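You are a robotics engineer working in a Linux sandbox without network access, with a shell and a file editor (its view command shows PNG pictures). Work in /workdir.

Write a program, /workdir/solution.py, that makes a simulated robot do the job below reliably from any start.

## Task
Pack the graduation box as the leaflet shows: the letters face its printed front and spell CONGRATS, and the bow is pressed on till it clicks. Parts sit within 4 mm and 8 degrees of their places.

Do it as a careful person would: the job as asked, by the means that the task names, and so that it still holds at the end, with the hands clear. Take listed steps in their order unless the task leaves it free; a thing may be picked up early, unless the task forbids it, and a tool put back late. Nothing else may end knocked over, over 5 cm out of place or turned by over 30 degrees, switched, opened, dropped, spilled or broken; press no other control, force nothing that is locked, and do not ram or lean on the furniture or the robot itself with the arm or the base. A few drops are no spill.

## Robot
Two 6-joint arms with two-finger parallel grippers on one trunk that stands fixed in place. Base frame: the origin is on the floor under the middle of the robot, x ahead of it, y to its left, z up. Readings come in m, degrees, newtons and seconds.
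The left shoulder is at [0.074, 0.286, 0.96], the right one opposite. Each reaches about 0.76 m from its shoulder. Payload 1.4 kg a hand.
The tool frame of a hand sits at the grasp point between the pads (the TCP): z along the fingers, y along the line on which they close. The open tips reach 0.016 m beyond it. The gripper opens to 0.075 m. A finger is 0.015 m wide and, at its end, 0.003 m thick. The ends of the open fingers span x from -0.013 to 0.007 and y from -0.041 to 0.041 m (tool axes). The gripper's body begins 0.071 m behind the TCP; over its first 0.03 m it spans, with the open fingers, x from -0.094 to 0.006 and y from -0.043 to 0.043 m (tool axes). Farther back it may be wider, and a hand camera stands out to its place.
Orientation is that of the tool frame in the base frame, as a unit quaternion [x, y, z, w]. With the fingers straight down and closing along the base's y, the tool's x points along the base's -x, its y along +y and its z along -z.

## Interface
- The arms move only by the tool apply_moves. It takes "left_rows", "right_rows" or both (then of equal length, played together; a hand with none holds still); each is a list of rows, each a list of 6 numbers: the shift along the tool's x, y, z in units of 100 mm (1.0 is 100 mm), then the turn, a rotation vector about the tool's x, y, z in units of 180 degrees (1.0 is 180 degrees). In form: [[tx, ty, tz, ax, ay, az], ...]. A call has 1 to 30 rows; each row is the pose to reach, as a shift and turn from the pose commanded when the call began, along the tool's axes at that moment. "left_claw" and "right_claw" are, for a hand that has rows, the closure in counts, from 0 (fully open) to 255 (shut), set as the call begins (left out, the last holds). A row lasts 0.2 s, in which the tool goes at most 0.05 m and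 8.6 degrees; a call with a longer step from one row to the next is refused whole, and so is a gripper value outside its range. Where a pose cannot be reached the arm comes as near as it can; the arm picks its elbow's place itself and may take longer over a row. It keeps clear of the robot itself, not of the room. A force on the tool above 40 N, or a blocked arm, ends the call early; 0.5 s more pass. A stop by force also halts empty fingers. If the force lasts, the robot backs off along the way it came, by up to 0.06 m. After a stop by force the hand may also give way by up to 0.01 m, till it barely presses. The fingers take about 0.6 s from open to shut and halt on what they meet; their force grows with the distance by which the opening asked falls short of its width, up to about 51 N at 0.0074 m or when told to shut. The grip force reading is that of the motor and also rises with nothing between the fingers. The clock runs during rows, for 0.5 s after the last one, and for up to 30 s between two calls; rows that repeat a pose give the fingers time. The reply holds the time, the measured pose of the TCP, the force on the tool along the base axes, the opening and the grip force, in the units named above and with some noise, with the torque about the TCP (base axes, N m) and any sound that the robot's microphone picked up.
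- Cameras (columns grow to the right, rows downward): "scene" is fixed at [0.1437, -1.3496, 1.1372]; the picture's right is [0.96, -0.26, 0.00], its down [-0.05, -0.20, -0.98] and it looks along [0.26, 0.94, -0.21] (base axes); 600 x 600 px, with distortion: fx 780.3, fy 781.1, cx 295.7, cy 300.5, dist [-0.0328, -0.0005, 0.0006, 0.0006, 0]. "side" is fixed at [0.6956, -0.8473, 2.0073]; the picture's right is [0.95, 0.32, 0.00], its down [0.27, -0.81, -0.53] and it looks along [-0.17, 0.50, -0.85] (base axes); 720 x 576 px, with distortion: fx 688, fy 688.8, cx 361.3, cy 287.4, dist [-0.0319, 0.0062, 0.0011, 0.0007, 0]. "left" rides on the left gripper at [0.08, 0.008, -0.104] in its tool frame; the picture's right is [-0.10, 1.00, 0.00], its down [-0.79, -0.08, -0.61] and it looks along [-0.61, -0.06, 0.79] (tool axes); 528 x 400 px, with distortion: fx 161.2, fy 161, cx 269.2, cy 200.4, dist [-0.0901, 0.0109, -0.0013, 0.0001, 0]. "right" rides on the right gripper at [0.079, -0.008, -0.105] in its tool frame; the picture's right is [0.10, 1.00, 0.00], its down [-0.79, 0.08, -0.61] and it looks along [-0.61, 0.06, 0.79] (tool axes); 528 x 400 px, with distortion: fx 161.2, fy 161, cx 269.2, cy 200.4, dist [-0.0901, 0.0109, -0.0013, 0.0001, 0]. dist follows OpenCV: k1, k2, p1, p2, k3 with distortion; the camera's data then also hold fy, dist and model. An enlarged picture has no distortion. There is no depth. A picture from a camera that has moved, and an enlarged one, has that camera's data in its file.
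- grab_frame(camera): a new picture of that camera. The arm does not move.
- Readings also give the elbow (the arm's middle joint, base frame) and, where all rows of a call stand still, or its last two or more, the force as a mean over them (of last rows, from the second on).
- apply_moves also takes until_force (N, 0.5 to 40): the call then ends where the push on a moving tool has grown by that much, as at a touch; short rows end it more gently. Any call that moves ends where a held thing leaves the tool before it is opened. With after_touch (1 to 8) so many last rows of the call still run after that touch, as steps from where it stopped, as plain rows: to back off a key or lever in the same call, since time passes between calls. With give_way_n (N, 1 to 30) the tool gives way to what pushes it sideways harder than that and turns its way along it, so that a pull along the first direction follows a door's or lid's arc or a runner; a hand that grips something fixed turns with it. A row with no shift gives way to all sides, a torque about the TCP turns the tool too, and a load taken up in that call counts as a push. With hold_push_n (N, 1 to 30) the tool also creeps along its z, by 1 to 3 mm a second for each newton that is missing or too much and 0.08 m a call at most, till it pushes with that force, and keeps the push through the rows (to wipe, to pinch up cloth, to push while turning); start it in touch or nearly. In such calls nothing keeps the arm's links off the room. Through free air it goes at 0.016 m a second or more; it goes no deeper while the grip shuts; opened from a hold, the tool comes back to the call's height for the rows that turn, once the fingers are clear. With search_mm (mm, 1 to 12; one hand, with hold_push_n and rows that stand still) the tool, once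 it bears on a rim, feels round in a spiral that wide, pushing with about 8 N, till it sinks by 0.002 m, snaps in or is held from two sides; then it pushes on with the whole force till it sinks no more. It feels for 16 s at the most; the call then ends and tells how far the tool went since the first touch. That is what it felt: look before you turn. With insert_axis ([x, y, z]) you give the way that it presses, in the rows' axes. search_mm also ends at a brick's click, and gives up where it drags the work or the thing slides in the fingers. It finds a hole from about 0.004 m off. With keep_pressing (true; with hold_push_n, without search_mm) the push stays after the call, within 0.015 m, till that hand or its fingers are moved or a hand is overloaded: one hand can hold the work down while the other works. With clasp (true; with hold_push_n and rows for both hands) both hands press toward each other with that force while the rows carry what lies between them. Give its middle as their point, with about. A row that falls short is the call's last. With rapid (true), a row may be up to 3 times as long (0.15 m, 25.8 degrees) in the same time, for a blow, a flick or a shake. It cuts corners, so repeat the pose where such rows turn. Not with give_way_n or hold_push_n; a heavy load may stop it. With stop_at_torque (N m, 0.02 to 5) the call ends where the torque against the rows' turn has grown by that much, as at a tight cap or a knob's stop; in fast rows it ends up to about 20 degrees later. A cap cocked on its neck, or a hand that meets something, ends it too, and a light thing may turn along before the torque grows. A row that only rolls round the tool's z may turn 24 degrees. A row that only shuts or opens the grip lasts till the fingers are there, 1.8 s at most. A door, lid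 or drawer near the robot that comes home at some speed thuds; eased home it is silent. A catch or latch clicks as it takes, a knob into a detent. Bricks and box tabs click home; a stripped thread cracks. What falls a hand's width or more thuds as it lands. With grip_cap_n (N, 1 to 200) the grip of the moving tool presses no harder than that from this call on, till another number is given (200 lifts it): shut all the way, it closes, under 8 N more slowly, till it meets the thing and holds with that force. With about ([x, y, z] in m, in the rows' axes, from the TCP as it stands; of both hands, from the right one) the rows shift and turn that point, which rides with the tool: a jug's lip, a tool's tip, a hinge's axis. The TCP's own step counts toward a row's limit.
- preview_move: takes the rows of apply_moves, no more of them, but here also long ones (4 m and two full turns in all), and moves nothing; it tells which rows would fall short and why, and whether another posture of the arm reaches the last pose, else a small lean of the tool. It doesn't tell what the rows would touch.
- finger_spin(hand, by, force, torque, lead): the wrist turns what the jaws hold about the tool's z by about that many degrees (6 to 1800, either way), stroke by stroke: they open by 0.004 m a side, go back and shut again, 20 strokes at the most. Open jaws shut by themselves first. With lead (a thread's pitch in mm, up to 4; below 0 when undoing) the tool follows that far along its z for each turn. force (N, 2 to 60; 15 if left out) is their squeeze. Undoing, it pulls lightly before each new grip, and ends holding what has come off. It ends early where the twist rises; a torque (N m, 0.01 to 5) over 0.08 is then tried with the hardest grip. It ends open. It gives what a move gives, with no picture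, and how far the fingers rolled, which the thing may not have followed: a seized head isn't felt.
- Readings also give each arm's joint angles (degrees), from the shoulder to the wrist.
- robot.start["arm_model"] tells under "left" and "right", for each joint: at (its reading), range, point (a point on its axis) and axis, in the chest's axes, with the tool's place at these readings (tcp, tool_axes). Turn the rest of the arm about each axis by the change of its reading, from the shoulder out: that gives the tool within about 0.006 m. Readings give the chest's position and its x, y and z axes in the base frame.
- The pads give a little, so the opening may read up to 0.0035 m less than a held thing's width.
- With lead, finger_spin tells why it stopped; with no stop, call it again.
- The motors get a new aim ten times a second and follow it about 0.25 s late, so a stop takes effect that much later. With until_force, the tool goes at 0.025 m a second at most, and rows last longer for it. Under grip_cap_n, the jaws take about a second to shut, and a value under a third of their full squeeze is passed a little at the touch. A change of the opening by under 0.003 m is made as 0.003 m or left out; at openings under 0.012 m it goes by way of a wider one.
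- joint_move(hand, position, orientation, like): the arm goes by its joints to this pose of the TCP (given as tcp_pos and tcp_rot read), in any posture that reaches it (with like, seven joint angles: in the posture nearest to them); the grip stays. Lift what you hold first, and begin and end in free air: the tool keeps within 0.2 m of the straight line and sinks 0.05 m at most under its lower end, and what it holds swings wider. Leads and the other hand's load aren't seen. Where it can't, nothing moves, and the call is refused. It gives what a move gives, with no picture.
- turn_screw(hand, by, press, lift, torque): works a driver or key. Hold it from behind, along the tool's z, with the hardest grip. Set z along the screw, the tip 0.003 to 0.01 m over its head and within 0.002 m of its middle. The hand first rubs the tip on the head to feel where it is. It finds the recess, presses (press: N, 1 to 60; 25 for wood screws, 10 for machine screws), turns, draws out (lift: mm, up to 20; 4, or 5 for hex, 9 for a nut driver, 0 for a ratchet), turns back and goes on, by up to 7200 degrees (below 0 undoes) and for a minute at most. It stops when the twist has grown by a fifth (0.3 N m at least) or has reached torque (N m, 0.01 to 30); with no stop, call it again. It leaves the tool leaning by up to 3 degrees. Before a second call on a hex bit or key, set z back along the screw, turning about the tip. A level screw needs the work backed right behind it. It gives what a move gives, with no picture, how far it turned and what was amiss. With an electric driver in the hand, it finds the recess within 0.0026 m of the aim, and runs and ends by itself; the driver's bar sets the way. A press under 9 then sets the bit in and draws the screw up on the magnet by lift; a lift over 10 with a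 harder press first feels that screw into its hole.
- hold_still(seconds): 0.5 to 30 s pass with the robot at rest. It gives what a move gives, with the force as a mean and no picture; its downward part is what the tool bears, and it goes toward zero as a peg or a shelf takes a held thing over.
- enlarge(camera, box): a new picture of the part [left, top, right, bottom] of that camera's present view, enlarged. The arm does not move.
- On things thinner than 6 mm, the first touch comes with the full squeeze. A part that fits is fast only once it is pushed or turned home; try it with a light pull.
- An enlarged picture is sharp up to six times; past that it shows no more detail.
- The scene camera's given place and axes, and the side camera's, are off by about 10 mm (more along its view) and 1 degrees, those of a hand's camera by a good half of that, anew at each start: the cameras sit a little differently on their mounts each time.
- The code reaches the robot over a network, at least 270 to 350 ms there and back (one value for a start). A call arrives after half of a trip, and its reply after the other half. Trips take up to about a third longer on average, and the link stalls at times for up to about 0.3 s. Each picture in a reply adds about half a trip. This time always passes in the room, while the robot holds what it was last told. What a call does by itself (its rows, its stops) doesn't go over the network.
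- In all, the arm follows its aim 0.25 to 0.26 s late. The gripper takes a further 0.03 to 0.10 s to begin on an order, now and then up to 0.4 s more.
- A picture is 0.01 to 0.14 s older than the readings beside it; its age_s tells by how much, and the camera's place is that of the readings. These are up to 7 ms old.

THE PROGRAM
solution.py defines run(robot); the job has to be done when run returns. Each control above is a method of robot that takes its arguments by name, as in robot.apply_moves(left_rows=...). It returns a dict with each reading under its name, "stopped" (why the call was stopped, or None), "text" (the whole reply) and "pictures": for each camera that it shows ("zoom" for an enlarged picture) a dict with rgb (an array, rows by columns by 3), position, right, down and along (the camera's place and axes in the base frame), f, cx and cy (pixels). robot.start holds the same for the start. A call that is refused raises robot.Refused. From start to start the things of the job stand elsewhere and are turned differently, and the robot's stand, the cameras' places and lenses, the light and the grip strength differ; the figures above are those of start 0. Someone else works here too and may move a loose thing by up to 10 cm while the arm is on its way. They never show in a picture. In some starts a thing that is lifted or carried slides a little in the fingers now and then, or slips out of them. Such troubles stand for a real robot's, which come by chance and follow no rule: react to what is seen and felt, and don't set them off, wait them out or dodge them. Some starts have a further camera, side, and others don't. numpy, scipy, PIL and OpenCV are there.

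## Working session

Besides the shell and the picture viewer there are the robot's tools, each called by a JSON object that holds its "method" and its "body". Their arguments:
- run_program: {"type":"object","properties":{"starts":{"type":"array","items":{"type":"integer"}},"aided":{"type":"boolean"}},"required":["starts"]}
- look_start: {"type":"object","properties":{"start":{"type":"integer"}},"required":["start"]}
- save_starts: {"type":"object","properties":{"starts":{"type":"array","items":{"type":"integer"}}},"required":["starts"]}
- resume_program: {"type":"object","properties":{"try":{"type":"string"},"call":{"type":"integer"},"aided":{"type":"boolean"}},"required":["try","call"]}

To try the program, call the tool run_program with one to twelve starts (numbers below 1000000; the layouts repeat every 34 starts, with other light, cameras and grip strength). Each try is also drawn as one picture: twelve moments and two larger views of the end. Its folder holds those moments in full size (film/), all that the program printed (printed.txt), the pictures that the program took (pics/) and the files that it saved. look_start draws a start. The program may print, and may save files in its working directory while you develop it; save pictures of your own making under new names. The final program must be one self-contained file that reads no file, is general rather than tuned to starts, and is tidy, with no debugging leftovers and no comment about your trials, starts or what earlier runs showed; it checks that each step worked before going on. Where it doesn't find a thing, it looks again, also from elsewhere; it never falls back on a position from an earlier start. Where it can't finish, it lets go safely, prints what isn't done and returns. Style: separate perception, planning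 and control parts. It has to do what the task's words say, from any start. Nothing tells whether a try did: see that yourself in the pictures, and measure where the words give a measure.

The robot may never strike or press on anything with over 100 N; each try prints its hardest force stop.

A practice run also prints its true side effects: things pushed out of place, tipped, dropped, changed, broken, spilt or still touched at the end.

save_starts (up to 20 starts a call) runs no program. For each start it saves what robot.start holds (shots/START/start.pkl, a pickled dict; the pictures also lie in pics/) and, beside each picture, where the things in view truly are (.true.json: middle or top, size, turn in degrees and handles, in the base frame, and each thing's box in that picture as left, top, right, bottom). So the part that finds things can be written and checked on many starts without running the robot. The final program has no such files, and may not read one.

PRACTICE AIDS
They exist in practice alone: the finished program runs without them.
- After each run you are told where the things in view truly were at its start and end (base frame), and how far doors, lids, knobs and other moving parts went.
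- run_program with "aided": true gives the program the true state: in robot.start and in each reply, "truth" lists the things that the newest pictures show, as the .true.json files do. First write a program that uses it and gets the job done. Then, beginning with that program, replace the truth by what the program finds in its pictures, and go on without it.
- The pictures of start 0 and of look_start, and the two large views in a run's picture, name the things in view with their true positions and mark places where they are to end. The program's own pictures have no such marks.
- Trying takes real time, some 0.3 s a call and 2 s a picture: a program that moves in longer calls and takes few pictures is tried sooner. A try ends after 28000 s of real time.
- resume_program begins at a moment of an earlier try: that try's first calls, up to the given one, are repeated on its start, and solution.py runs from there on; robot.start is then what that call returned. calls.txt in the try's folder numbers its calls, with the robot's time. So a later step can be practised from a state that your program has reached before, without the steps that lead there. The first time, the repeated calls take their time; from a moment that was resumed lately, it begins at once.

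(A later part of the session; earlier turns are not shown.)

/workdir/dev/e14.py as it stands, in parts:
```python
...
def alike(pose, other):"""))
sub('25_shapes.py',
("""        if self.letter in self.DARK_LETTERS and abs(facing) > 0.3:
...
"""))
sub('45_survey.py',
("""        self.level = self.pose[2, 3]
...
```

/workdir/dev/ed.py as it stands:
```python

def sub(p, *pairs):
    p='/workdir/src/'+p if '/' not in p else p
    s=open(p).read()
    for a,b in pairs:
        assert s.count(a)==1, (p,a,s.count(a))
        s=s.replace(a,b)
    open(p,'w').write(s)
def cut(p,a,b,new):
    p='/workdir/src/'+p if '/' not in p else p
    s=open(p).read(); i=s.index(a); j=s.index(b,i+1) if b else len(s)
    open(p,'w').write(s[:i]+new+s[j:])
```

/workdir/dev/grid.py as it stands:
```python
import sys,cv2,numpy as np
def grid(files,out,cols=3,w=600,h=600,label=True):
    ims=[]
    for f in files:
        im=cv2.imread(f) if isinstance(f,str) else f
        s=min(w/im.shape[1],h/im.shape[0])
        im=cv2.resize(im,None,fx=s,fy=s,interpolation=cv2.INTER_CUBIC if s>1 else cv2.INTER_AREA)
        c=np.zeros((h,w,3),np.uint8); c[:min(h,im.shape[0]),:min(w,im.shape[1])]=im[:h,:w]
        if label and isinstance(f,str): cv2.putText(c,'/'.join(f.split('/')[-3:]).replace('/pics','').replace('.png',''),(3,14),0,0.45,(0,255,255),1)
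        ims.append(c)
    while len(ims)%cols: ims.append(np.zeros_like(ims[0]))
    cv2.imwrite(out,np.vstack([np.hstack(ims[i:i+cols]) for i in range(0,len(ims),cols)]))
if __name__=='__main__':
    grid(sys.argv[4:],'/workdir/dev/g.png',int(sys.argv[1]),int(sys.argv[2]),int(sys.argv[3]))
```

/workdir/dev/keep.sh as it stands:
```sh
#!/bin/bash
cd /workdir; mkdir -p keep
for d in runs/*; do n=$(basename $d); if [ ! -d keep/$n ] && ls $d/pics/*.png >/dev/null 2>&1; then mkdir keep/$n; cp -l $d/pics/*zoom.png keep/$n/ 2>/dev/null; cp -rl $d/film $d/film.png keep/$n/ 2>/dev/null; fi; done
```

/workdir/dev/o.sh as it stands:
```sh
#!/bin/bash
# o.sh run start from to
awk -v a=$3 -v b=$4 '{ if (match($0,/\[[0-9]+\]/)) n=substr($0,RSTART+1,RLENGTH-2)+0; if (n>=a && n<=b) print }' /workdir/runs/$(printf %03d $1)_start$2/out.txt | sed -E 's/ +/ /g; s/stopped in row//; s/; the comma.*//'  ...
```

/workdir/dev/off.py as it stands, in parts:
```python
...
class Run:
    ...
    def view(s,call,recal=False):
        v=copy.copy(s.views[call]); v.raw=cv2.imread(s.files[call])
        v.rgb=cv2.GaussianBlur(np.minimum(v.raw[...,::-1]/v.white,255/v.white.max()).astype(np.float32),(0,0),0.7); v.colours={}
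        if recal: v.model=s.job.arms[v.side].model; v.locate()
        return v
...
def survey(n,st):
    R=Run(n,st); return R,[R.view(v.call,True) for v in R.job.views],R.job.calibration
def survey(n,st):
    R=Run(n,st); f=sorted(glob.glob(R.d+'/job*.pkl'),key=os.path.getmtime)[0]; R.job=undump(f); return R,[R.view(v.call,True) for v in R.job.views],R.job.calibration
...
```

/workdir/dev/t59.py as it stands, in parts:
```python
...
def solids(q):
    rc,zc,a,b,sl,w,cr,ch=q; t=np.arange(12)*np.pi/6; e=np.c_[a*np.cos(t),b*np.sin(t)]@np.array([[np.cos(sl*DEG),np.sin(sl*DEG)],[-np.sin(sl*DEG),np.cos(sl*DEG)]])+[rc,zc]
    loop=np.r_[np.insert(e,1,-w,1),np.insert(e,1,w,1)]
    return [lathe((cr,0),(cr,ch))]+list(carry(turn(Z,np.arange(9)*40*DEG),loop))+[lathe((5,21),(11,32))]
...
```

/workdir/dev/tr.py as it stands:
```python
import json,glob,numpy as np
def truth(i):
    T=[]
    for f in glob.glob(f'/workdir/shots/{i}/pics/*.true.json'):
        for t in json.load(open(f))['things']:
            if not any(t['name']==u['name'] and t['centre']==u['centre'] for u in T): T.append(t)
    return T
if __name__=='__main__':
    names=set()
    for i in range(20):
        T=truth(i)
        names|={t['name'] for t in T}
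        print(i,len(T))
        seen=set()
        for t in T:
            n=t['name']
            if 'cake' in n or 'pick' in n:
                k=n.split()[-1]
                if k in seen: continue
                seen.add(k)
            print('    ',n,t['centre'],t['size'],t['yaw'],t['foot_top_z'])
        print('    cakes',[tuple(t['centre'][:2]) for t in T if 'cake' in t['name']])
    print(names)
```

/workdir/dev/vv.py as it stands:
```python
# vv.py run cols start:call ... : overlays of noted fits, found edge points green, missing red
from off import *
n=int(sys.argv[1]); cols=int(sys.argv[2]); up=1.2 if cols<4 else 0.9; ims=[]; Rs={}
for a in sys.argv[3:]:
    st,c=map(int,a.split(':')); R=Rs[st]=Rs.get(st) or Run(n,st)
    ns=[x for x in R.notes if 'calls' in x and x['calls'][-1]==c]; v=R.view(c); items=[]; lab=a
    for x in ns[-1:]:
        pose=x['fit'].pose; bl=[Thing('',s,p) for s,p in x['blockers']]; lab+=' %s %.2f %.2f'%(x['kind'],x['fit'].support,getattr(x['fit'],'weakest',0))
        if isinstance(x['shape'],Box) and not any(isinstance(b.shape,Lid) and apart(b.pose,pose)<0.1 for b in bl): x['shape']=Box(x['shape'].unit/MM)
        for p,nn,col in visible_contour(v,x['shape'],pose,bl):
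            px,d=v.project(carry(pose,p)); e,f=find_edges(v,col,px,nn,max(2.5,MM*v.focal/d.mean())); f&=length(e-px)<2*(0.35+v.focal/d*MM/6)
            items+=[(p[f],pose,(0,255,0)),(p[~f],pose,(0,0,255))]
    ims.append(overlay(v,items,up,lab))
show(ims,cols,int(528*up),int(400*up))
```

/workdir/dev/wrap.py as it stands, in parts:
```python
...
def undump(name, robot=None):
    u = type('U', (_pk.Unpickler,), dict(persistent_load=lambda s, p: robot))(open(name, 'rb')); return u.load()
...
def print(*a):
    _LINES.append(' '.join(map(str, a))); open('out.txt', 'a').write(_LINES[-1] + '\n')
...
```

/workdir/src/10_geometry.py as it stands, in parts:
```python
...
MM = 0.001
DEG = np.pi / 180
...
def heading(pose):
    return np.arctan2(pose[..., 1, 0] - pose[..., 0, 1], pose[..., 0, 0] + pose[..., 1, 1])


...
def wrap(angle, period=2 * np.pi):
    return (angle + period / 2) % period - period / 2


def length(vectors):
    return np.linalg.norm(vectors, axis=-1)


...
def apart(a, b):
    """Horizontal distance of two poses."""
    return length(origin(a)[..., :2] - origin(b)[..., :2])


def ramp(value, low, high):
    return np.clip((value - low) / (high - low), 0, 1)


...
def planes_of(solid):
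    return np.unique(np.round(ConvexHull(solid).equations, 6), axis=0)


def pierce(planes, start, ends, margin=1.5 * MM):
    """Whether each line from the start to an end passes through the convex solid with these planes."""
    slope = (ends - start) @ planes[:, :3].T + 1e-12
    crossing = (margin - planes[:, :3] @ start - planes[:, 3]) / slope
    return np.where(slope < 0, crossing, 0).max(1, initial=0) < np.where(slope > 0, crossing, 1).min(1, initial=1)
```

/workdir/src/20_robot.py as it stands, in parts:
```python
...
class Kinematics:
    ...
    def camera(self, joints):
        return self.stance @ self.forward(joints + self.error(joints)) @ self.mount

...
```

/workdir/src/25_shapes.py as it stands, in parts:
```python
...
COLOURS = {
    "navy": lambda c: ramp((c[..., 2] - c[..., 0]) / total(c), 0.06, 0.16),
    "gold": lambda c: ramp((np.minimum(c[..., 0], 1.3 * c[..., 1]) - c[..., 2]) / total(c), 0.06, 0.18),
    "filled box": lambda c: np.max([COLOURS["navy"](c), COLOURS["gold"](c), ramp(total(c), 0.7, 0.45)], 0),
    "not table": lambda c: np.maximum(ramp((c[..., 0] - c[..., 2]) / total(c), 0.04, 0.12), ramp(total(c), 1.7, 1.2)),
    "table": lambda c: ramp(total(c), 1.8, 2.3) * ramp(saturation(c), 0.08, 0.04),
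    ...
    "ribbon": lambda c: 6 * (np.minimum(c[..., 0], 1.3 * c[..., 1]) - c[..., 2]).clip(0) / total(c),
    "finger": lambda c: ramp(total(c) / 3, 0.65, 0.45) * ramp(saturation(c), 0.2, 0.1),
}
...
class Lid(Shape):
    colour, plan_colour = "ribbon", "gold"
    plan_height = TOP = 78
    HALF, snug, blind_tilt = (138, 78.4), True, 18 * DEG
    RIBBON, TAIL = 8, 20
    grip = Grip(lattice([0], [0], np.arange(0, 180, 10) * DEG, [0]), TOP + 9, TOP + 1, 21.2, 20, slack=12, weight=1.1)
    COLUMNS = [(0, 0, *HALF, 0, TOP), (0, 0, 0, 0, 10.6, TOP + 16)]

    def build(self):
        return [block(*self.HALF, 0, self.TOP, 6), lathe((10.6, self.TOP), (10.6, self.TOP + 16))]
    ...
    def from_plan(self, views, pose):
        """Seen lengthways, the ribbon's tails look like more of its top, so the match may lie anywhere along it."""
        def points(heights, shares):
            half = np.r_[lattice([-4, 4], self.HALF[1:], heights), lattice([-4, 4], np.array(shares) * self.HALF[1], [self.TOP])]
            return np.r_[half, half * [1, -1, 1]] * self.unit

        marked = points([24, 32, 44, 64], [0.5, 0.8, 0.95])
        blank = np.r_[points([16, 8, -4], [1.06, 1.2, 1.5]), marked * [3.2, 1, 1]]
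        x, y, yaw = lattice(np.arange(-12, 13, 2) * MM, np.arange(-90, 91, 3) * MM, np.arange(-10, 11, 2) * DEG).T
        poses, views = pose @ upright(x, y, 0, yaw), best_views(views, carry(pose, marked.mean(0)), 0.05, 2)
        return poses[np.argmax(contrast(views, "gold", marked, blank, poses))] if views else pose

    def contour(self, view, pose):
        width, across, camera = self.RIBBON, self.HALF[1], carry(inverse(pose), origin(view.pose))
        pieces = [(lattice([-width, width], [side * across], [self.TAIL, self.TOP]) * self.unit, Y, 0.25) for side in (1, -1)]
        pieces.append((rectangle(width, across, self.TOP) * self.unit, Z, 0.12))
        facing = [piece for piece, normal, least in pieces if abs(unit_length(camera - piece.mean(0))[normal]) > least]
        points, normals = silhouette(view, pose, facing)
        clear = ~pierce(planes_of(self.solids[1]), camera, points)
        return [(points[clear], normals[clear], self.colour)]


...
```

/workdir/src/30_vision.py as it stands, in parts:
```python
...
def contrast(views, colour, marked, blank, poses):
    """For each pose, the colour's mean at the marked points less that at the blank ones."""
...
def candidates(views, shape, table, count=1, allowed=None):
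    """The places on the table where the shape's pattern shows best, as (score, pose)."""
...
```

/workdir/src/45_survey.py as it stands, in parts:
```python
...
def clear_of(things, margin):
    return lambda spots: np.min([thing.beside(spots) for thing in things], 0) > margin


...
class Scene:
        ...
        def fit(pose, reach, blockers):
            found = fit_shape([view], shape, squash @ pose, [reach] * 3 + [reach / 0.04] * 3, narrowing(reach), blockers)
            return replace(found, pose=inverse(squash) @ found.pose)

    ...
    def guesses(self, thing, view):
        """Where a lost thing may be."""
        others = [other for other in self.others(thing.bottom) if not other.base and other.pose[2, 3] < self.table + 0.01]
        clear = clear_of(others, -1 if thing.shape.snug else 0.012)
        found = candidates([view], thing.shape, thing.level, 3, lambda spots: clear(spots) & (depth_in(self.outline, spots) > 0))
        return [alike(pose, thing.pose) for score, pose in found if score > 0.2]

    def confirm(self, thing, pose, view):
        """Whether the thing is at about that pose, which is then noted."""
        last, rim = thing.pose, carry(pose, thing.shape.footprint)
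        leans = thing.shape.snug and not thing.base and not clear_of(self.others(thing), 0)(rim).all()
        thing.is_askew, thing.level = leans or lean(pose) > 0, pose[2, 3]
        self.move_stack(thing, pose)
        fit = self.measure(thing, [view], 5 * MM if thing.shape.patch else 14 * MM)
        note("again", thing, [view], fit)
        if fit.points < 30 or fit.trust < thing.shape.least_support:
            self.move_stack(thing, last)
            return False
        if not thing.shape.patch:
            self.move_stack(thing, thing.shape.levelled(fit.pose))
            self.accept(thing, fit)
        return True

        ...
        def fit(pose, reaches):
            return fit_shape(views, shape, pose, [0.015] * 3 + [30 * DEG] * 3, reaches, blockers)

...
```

View /workdir/runs/072_start45/film.png

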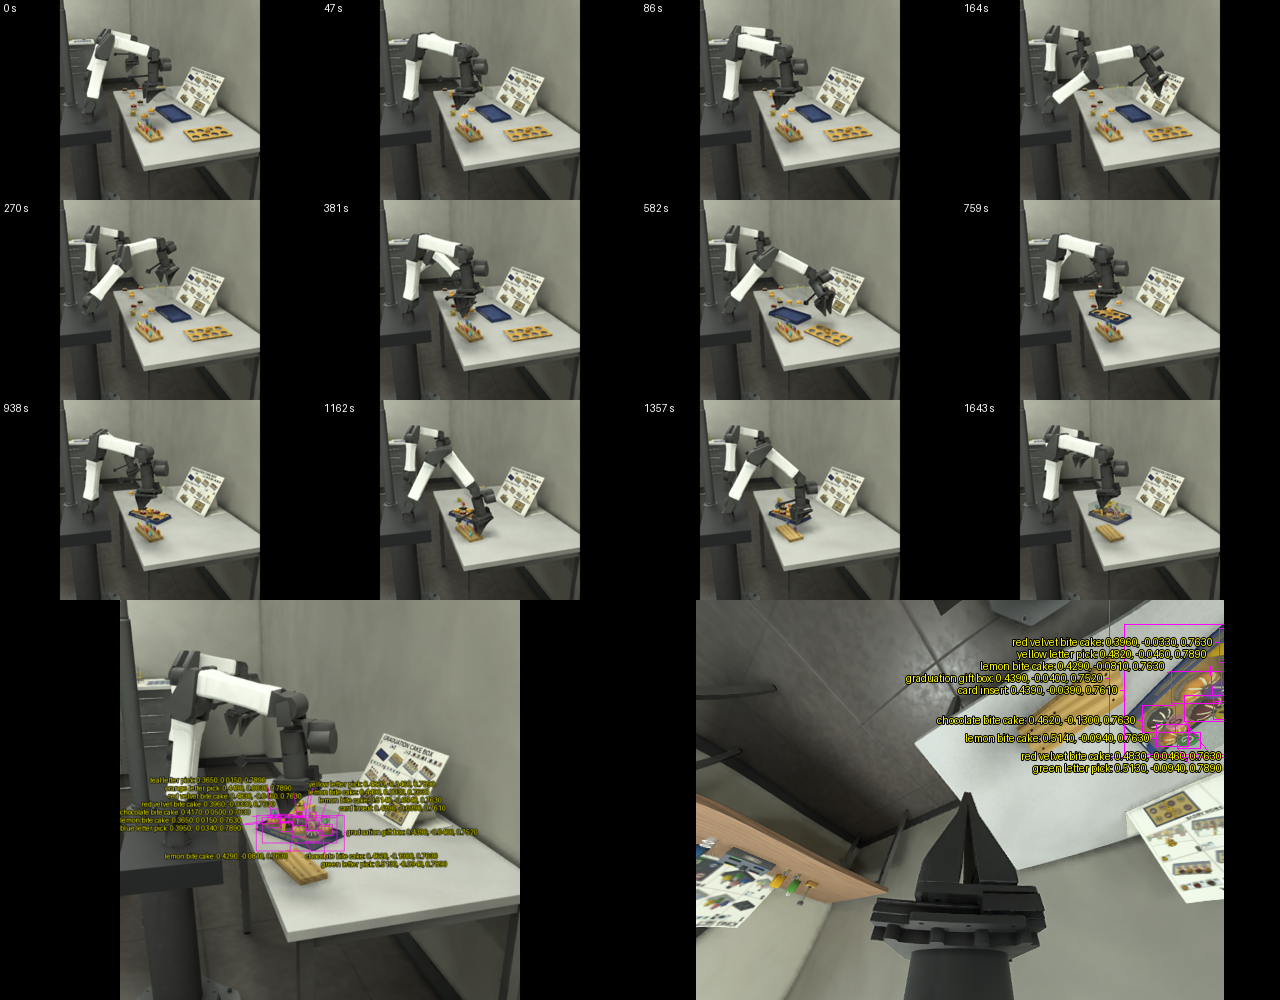

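```bash
cd /workdir/dev; ./o.sh 72 35 845 862 150; ./o.sh 72 76 855 873 150; ./o.sh 72 45 872 903 150; python vv.py 72 3 35:856 76:865 45:882 45:887 45:891 45:903
```

```text
[845] locate box sup 0.87 n 231 d 0.1 -0.3 -0.1 | 0.0 -0.0 0.0 | truth 2.4 2.5 0.2 yaw 89.6
[845] miss lid max 1.4 z -3.4 -1.4
[850] seated lid err 1.2 0.2 2.8 | 0.5 -0.6 -0.0 gap 20.4 grip 16.4 F -2.8 2.0 0.4 J3 82
[852] hold lid sup 0.67 n 70 d -1.0 -0.7 1.0 | -1.3 0.1 -1.4
[852] miss lid max 2.5 z 2.4 5.7
[856] locate lid sup 0.77 n 77 d -0.1 -1.8 2.5 | -0.3 0.2 -0.3
[856] LOST lid
[861] again lid sup 0.76 n 72 d 0.3 -0.3 -1.1 | -0.4 0.1 0.5
== bow right tilt 16 cost 0.6 
[859] seated lid err 0.1 -0.2 1.1 | 0.4 -0.1 0.0 gap 20.0 grip 17.2 F -2.8 3.7 -2.0 J3 54
[861] hold lid sup 0.78 n 86 d -1.8 1.4 0.7 | 0.8 1.2 -1.3
[861] miss lid max 3.2 z 0.2 2.2
[865] locate lid sup 0.71 n 73 d -2.9 -0.7 1.6 | -0.1 0.1 0.4
[865] LOST lid
[872] again lid sup 0.92 n 91 d -2.0 -1.7 -0.7 | -0.0 0.6 -0.2
== bow right tilt 12 cost 0.2 
[876] seated lid err -0.4 0.0 0.7 | -0.1 0.2 0.2 gap 19.8 grip 17.1 F -2.1 3.3 -0.8 J3 65
[878] hold lid sup 0.79 n 90 d -0.3 -0.0 1.2 | -0.3 0.3 -0.4
[878] miss lid max 0.4 z 0.4 1.7
[882] locate lid sup 0.81 n 72 d -0.8 -0.2 1.7 | -0.3 0.1 -0.0
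[882] LOST lid
[889] again lid sup 0.20 n 95 d -7.2 -4.4 2.4 | 0.1 -0.1 0.5
[890] again lid sup 0.19 n 84 d -6.4 0.2 -1.8 | 0.0 0.4 -0.7
[891] again lid sup 0.22 n 96 d -1.2 0.7 -3.2 | 0.1 0.1 1.2
[895] again lid sup 0.17 n 109 d 0.8 2.0 0.4 | -0.0 0.0 -2.4
[896] again lid sup 0.38 n 98 d -1.1 3.2 3.1 | -0.1 -0.0 0.7
[897] again lid sup 0.17 n 83 d -7.5 8.0 -0.5 | -0.0 -0.0 -8.4
[901] again lid sup 0.49 n 115 d -2.8 1.0 3.2 | -0.1 -0.0 -0.1
[902] again lid sup 0.27 n 84 d 0.7 1.7 -0.7 | 0.1 -0.0 0.2
[903] again lid sup 0.94 n 88 d 4.7 2.3 0.4 | -0.3 0.2 -1.2
== bow left tilt 20 cost 0.7 Traceback (most recent call last):
  File "/workdir/dev/vv.py", line 6, in <module>
    ns=[x for x in R.notes if 'calls' in x and x['calls'][-1]==c]; v=R.view(c); items=[]; lab=a
                                                                     ~~~~~~^^^
  File "/workdir/dev/off.py", line 16, in view
    v=copy.copy(s.views[call]); v.raw=cv2.imread(s.files[call])
                ~~~~~~~^^^^^^
KeyError: 887
```

View /workdir/dev/g.png

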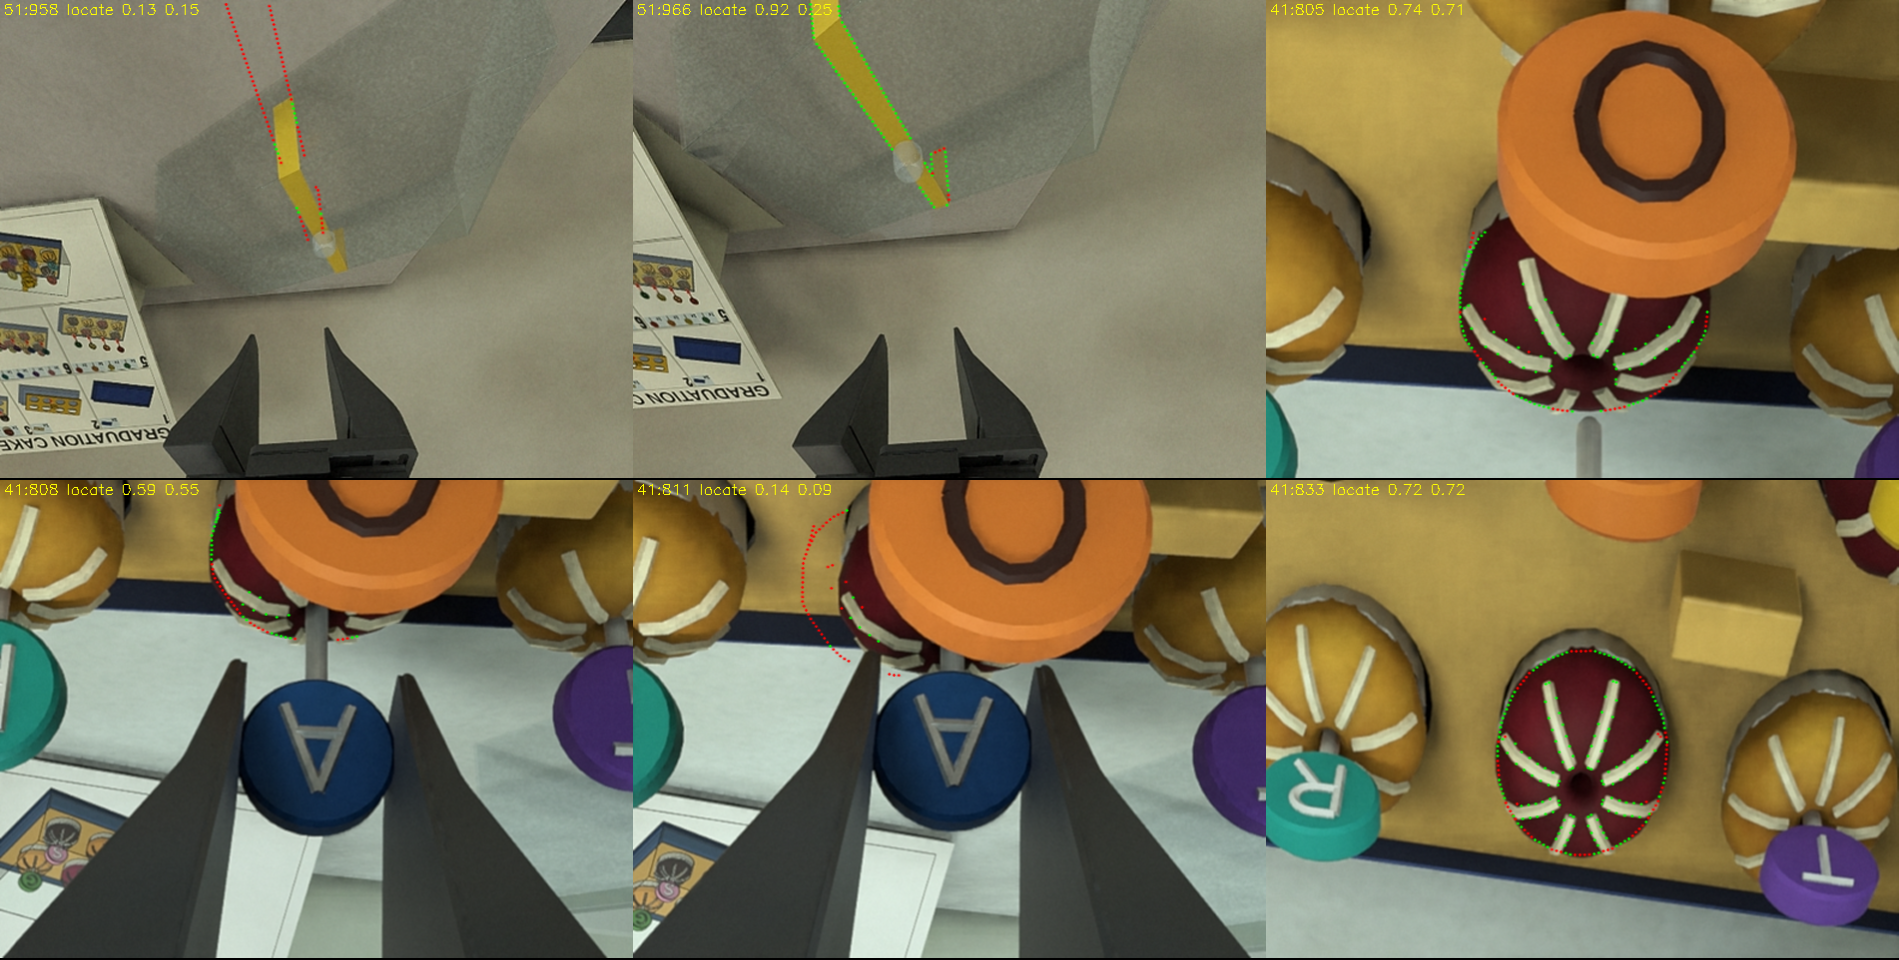

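```bash
cd /workdir/dev; python vv.py 72 3 35:856 76:865 45:882 45:889 45:901 45:903
```

```text
(no output)
```

View /workdir/dev/g.png

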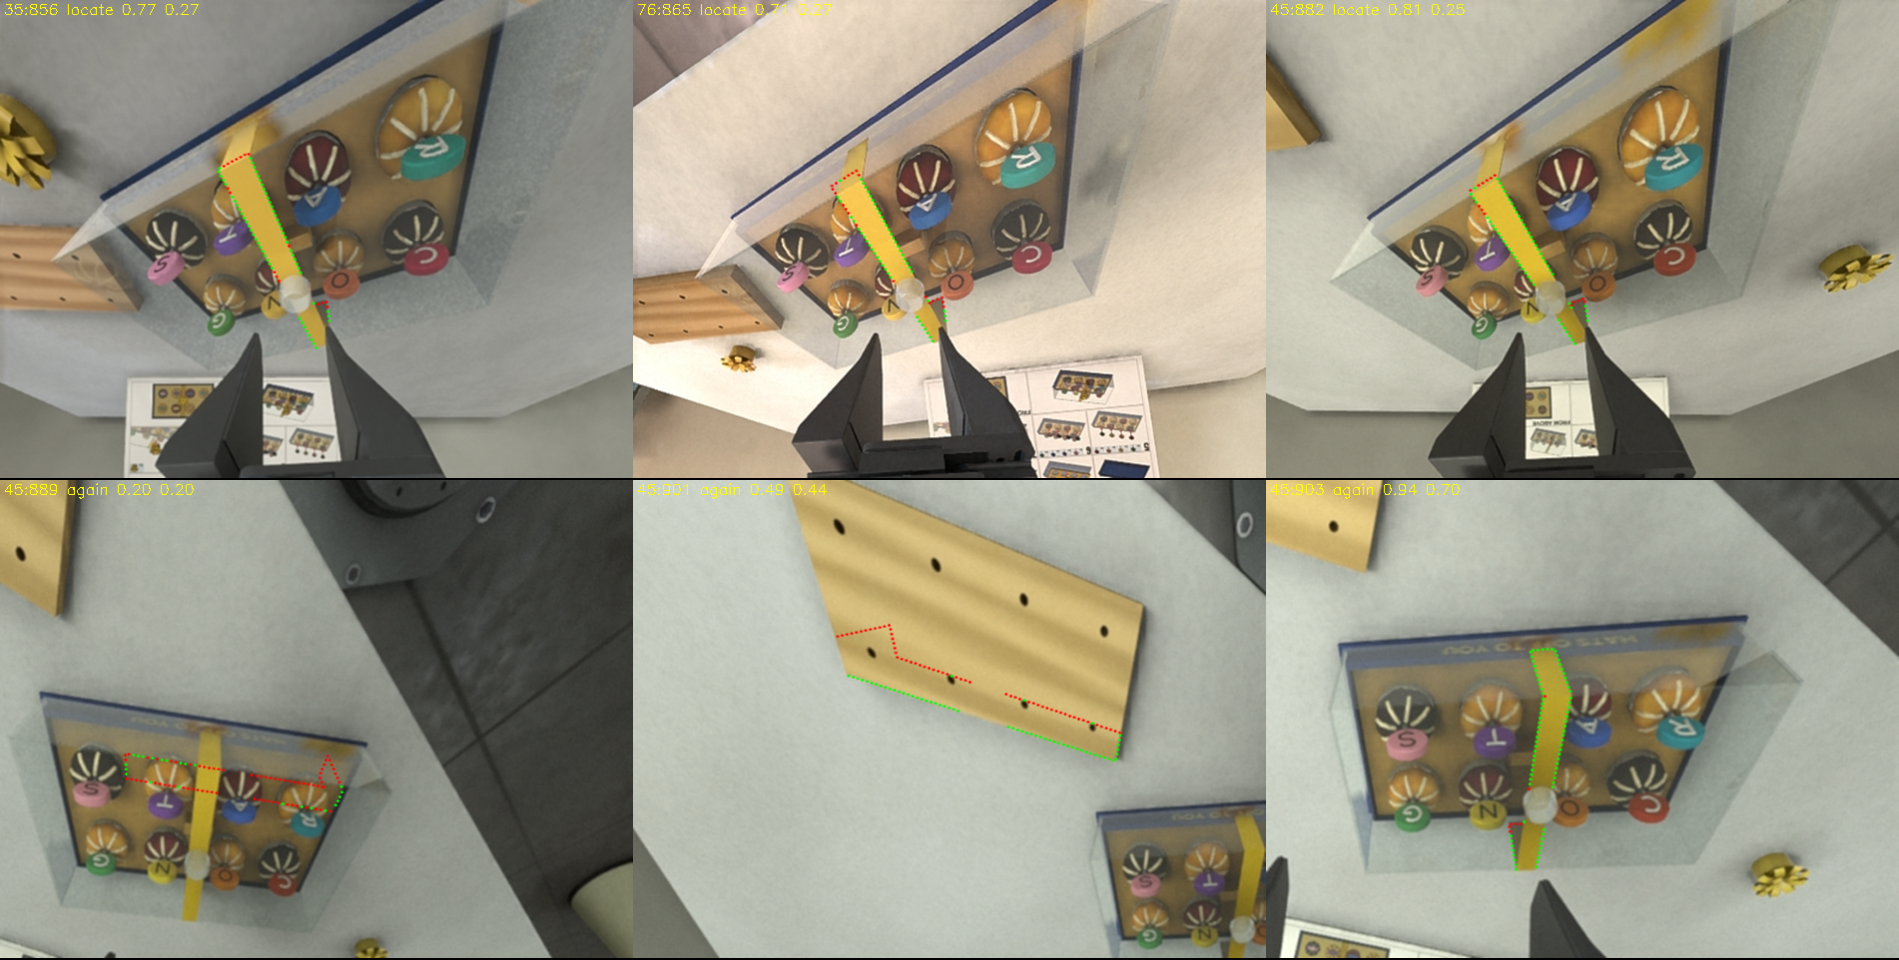

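```bash
cd /workdir/dev; cat > t134.py <<'EOF'
from off import *
import collections
A=collections.defaultdict(list); Lo=collections.defaultdict(list)
for d in sorted(glob.glob('/workdir/runs/0[5-9]*')):
    if not os.path.exists(d+'/log.pkl'): continue
    try: notes=undump(d+'/log.pkl')['notes']
    except Exception as e: continue
    for x in notes:
        if x['kind']=='again' and hasattr(x['fit'],'weakest'): A[x['name'].split()[0 if 'pick' in x['name'] else -1]].append(x['fit'].trust)
        if x['kind']=='locate' and hasattr(x['fit'],'weakest') and d>'/workdir/runs/064' and x['fit'].points>=30: Lo[x['name'].split()[0 if 'pick' in x['name'] else -1]].append(x['fit'].trust)
for k,v in A.items(): print(k,' '.join('%d'%(100*t) for t in sorted(v) if t>0.3))
for k,v in Lo.items(): print(k,len(v),np.histogram(v,np.arange(0,1.11,0.1))[0])
EOF
python t134.py
```

```text
cake 83 84 86 87 88 88 89 90 90 90 90 90 90 90 91 91 91 91 91 92 92 92 92 92 93 93 93 94 94
box 92 96 97 97 97 98 98 99 99 100 100
lid 37 43 48 64 76 89 92 93 94 94 95 95 96 96 96 96 96 96 97 97 100
insert 86 94 95 99 99 99 99
pick 34 34 35 83 86 88 92 93 94 95 95 99 99 100
bow 98
insert 139 [ 0  0  0  0  1  2  2 10 26 80 18]
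box 1166 [  0   2   0   0   2   9  12  23  79 811 228]
cake 1960 [  7   1   3  17  28 109 403 645 652  95   0]
pick 1021 [  0   5   0   0   0   1   1   8  55 449 502]
lid 236 [ 0  1 10  1  7 20 59 22 29 82  5]
bow 174 [ 0  0  0  0  0  2 11 11 25 99 26]
```

```bash
cd /workdir/dev; cat > t135.py <<'EOF'
# lid search: first guess against the confirmed pose, for plan colours
from off import *
COLOURS['deep gold']=lambda c: ramp(COLOURS['ribbon'](c),0.9,1.5)
COLOURS['half']=lambda c: ramp(COLOURS['ribbon'](c),0.4,1.7)
gold=COLOURS['gold']
for d in sorted(glob.glob('/workdir/runs/0[5-9]*')):
    if not os.path.exists(d+'/log.pkl'): continue
    n,st=int(d[-20:].split('/')[-1][:3]),int(d.split('start')[-1])
    try: R=Run(n,st)
    except Exception: continue
    ag=[x for x in R.notes if x['kind']=='again' and x['name']=='lid']; noted={x['calls'][-1] for x in R.notes if 'calls' in x}
    for i,x in enumerate(ag):
        c=x['calls'][-1]-1
        if c not in R.views or c in noted: continue
        good=next((y for y in ag[i:] if y['fit'].support>0.6),None)
        if not good: continue
        P=good['fit'].pose; v=R.view(c); box=[p for s,p in x['blockers'] if isinstance(s,Box)][0]; on=apart(box,P)<0.15
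        out=[]
        for col in ('gold','deep gold','half'):
            COLOURS['gold']=gold if col=='gold' else COLOURS[col]; v.colours={}
            sh=Lid(x['shape'].unit/MM); f=candidates([v],sh,good['before'][2,3],3)
            out.append(' '.join('%.2f%s'%(s,'*' if apart(p,P)<0.014 and abs(wrap(heading(p)-heading(P),np.pi))<8*DEG else ' ') for s,p in f))
        print(n,st,c,'ON ' if on else '   ',' | '.join(out))
EOF
python t135.py
```

```text
64 14 965     0.91* 0.63* 0.62* | 0.87* 0.57* 0.57* | 0.88* 0.60* 0.58*
64 14 979     0.90* 0.62* 0.62* | 0.87* 0.57* 0.57* | 0.88* 0.59* 0.58*
64 14 993     0.90* 0.62* 0.62* | 0.87* 0.58* 0.57* | 0.88* 0.59* 0.58*
64 14 1007     0.90* 0.63* 0.60* | 0.87* 0.58* 0.56* | 0.88* 0.60* 0.57*
64 14 1021     0.90* 0.63* 0.60* | 0.87* 0.58* 0.56* | 0.88* 0.59* 0.57*
64 14 1035     0.91* 0.64* 0.61* | 0.87* 0.58* 0.57* | 0.88* 0.59* 0.58*
64 14 1049     0.89* 0.63* 0.61* | 0.87* 0.58* 0.57* | 0.88* 0.59* 0.58*
64 14 1063     0.90* 0.62* 0.62* | 0.87* 0.57* 0.57* | 0.88* 0.59* 0.58*
64 14 1077     0.90* 0.62* 0.61* | 0.87* 0.58* 0.57* | 0.88* 0.59* 0.58*
66 9 1860     0.78* 0.59* 0.53* | 0.75* 0.51* 0.46* | 0.73* 0.51* 0.46*
66 9 1870     0.77* 0.58* 0.53* | 0.76* 0.51* 0.47* | 0.74* 0.52* 0.46*
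66 9 1902 ON  0.63  0.51  0.50  | 0.67* 0.40* 0.36  | 0.51* 0.42  0.35 
66 9 1909 ON  0.60  0.56* 0.54  | 0.69* 0.43* 0.40* | 0.58* 0.40  0.38*
68 53 1065     0.84* 0.59* 0.58* | 0.81* 0.55* 0.50* | 0.82* 0.55* 0.54*
71 51 962     0.73* 0.72* 0.52* | 0.70* 0.68* 0.45  | 0.70* 0.69* 0.47 
71 51 970     0.72* 0.67* 0.50* | 0.71* 0.63* 0.47* | 0.70* 0.64* 0.46*
72 35 860 ON  0.56* 0.49  0.48  | 0.76* 0.45* 0.45* | 0.66* 0.41* 0.36*
72 45 888 ON  0.51  0.50  0.45  | 0.66* 0.53* 0.43* | 0.58* 0.46* 0.37 
72 45 894 ON  0.60  0.56  0.53  | 0.64* 0.40  0.40  | 0.58* 0.43  0.35 
72 45 900     0.59  0.56  0.52* | 0.70* 0.59* 0.43  | 0.62* 0.52* 0.44 
72 76 871 ON  0.58* 0.51  0.39  | 0.78* 0.48* 0.44* | 0.65* 0.39* 0.36*
```

```bash
cd /workdir/dev; cat t126.py | head -20; python - <<'EOF'
from ed import *
sub('25_shapes.py',('''    "finger": lambda''','''    "deep gold": lambda c: ramp(COLOURS["ribbon"](c), 0.8, 1.45),
    "finger": lambda'''),
('''    colour, plan_colour = "ribbon", "gold"''','''    colour, plan_colour = "ribbon", "deep gold"'''),
('''contrast(views, "gold", marked, blank, poses))]''','''contrast(views, self.plan_colour, marked, blank, poses))]'''),
('''        clear = ~pierce(planes_of(self.solids[1]), camera, points)
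        return [(points[clear], normals[clear], self.colour)]
''','''        on_near_fold = length(points[:, 1:] / self.unit - [np.sign(camera[1]) * across, self.TOP]) < 0.1
        clear = ~pierce(planes_of(self.solids[1]), camera, points) & ~(on_near_fold & (abs(camera[1]) > across * self.unit))
        return [(points[clear], normals[clear], self.colour)]
'''))
sub('45_survey.py',("if fit.points < 30 or fit.trust < thing.shape.least_support:","if fit.points < 30 or fit.trust < 0.6:"),
("clear = clear_of(others, -1 if thing.shape.snug else 0.012)","clear = clear_of(others, -1 if thing.shape.snug and not thing.base else 0.012)"))
EOF
cat > t136.py <<'EOF'
from off import *
import multiprocessing as mp
def one(d):
    n,st=int(d.split('/')[-1][:3]),int(d.split('start')[-1])
    try: R,V,C=survey(n,st)
    except Exception as e: return ''
    S=R.job.scene; out=[]
    for col in ('gold','deep gold'):
        sh=Lid(S.scale); sh.plan_colour=col
        f=candidates(V,sh,S.table,1,clear_of([S.box,S.insert,S.rack],0.04))[0]; out.append('%.2f/%d'%(f[0],apart(f[1],S.lid.pose)/MM))
    return '%d_%d %s;'%(n,st,' '.join(out))
cv2.setNumThreads(1)
print(*mp.Pool(2).map(one,[d for d in sorted(glob.glob('/workdir/runs/0[4-9]*')) if glob.glob(d+'/job[789]?.pkl')]))
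EOF
OMP_NUM_THREADS=1 python t136.py
```

```text
from t125 import *
for n,s,R,V in all_surveys():
    if n<43: continue
    sc=R.job.scene; S=Scene(V,sc.box.pose,sc.scale,[0,0,.96]); T=S.things[:5]
    found=S.round_things(V,lambda p:clear_of(T,.012)(p)&(depth_in(S.outline,p)>.01)&(p[:,0]<FARTHEST),30)
    found.sort(key=lambda e:-e.as_bow.support); b=found.pop(0); b2=found[0].as_bow.support; found.sort(key=lambda e:-e.icing)
    print('%d:%d/%d %d/%d'%(s,100*b.as_bow.support,100*b2,100*found[7].icing,100*found[8].icing if len(found)>8 else -9),end=' | ')
41_37 0.86/1 0.82/2; 43_1 0.88/1 0.83/1; 43_15 0.86/6 0.78/6; 43_4 0.81/6 0.78/5; 43_5 0.81/2 0.77/2; 43_6 0.77/3 0.74/2; 43_7 0.91/2 0.82/2; 43_8 0.87/6 0.79/6; 43_9 0.83/6 0.79/5; 44_1 0.88/3 0.82/4; 44_15 0.84/3 0.77/3; 44_3 0.86/3 0.82/0; 44_5 0.81/2 0.78/2; 44_6 0.78/0 0.73/2; 44_7 0.91/3 0.81/2; 44_8 0.86/7 0.79/7; 44_9 0.83/0 0.79/0; 48_1 0.89/2 0.83/3; 48_10 0.77/9 0.70/3; 48_11 0.74/9 0.72/8; 48_14 0.89/3 0.84/3; 48_2 0.75/3 0.72/3; 48_3 0.85/3 0.81/4; 48_5 0.81/2 0.78/3; 48_8 0.83/5 0.73/5; 50_2 0.75/3 0.72/3; 50_8 0.84/5 0.74/4; 51_2 0.75/3 0.72/3; 51_8 0.85/3 0.76/3; 52_8 0.86/3 0.77/3; 55_2 0.74/3 0.71/3; 55_8 0.86/5 0.77/5; 56_10 0.77/3 0.71/3; 57_10 0.77/6 0.71/6; 57_8 0.85/5 0.75/6; 58_10 0.77/6 0.72/3; 58_8 0.86/6 0.78/6; 59_2 0.75/3 0.72/3; 59_8 0.86/6 0.79/6; 60_2 0.74/3 0.72/3; 61_2 0.75/3 0.72/3; 61_8 0.86/2 0.78/5; 62_12 0.87/0 0.84/2; 62_13 0.90/2 0.83/2; 62_16 0.81/3 0.77/3; 62_8 0.85/3 0.77/5; 63_0 0.77/6 0.72/6; 63_12 0.87/3 0.83/4; 63_14 0.90/3 0.85/3; 63_42 0.82/3 0.77/3; 64_14 0.89/0 0.84/0; 64_15 0.85/0 0.76/0; 64_2 0.73/0 0.70/0; 64_9 0.83/0 0.79/0; 66_17 0.79/0 0.71/0; 66_19 0.76/0 0.71/1; 66_9 0.83/0 0.79/1; 68_52 0.83/0 0.77/0; 68_53 0.82/0 0.76/1; 71_39 0.76/0 0.76/0; 71_41 0.82/0 0.77/1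; 71_51 0.74/0 0.72/1; 71_86 0.74/0 0.67/0; 72_35 0.83/0 0.75/3; 72_37 0.86/0 0.82/0; 72_43 0.85/0 0.82/0; 72_47 0.93/0 0.86/0; 72_48 0.89/0 0.83/1; 72_73 0.80/0 0.76/0; 72_76 0.80/0 0.75/0;
```

```bash
cd /workdir && ls && ls runs | tail -12 && cat build.sh && wc -l src/*.py
```

```text
__pycache__
build.sh
dev
keep
pics
runs
shots
solution.py
src
src_bak_063
src_bak_066
src_bak_071
start0
071_start39
071_start41
071_start51
071_start86
072_start35
072_start37
072_start43
072_start45
072_start47
072_start48
072_start73
072_start76
#!/bin/bash
# build.sh [experiment [snapshot.pkl]]: with an experiment file the development wrapper is added
cd /workdir
if [ -n "$1" ]; then cat src/[0-8]*.py dev/wrap.py dev/$1.py > solution.py; else cat src/*.py | grep -Ev '^\s*(if fit: )?note\(' > solution.py; fi
if [ -n "$2" ]; then python3 -c "
import sys,zlib,base64,re
f=sys.argv[1]; print('SNAP_N =',re.findall(r'job(\d+)',f)[0]); print('SNAP =',repr(base64.b85encode(zlib.compress(open(f,'rb').read())).decode()))" $2 >> solution.py; fi
python3 -m py_compile solution.py
   164 src/10_geometry.py
   136 src/20_robot.py
   442 src/25_shapes.py
   340 src/30_vision.py
   107 src/40_calibration.py
   297 src/45_survey.py
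    63 src/50_planning.py
   391 src/55_moves.py
   173 src/60_control.py
   292 src/65_hand.py
   255 src/70_job.py
    10 src/90_run.py
  2670 total
```

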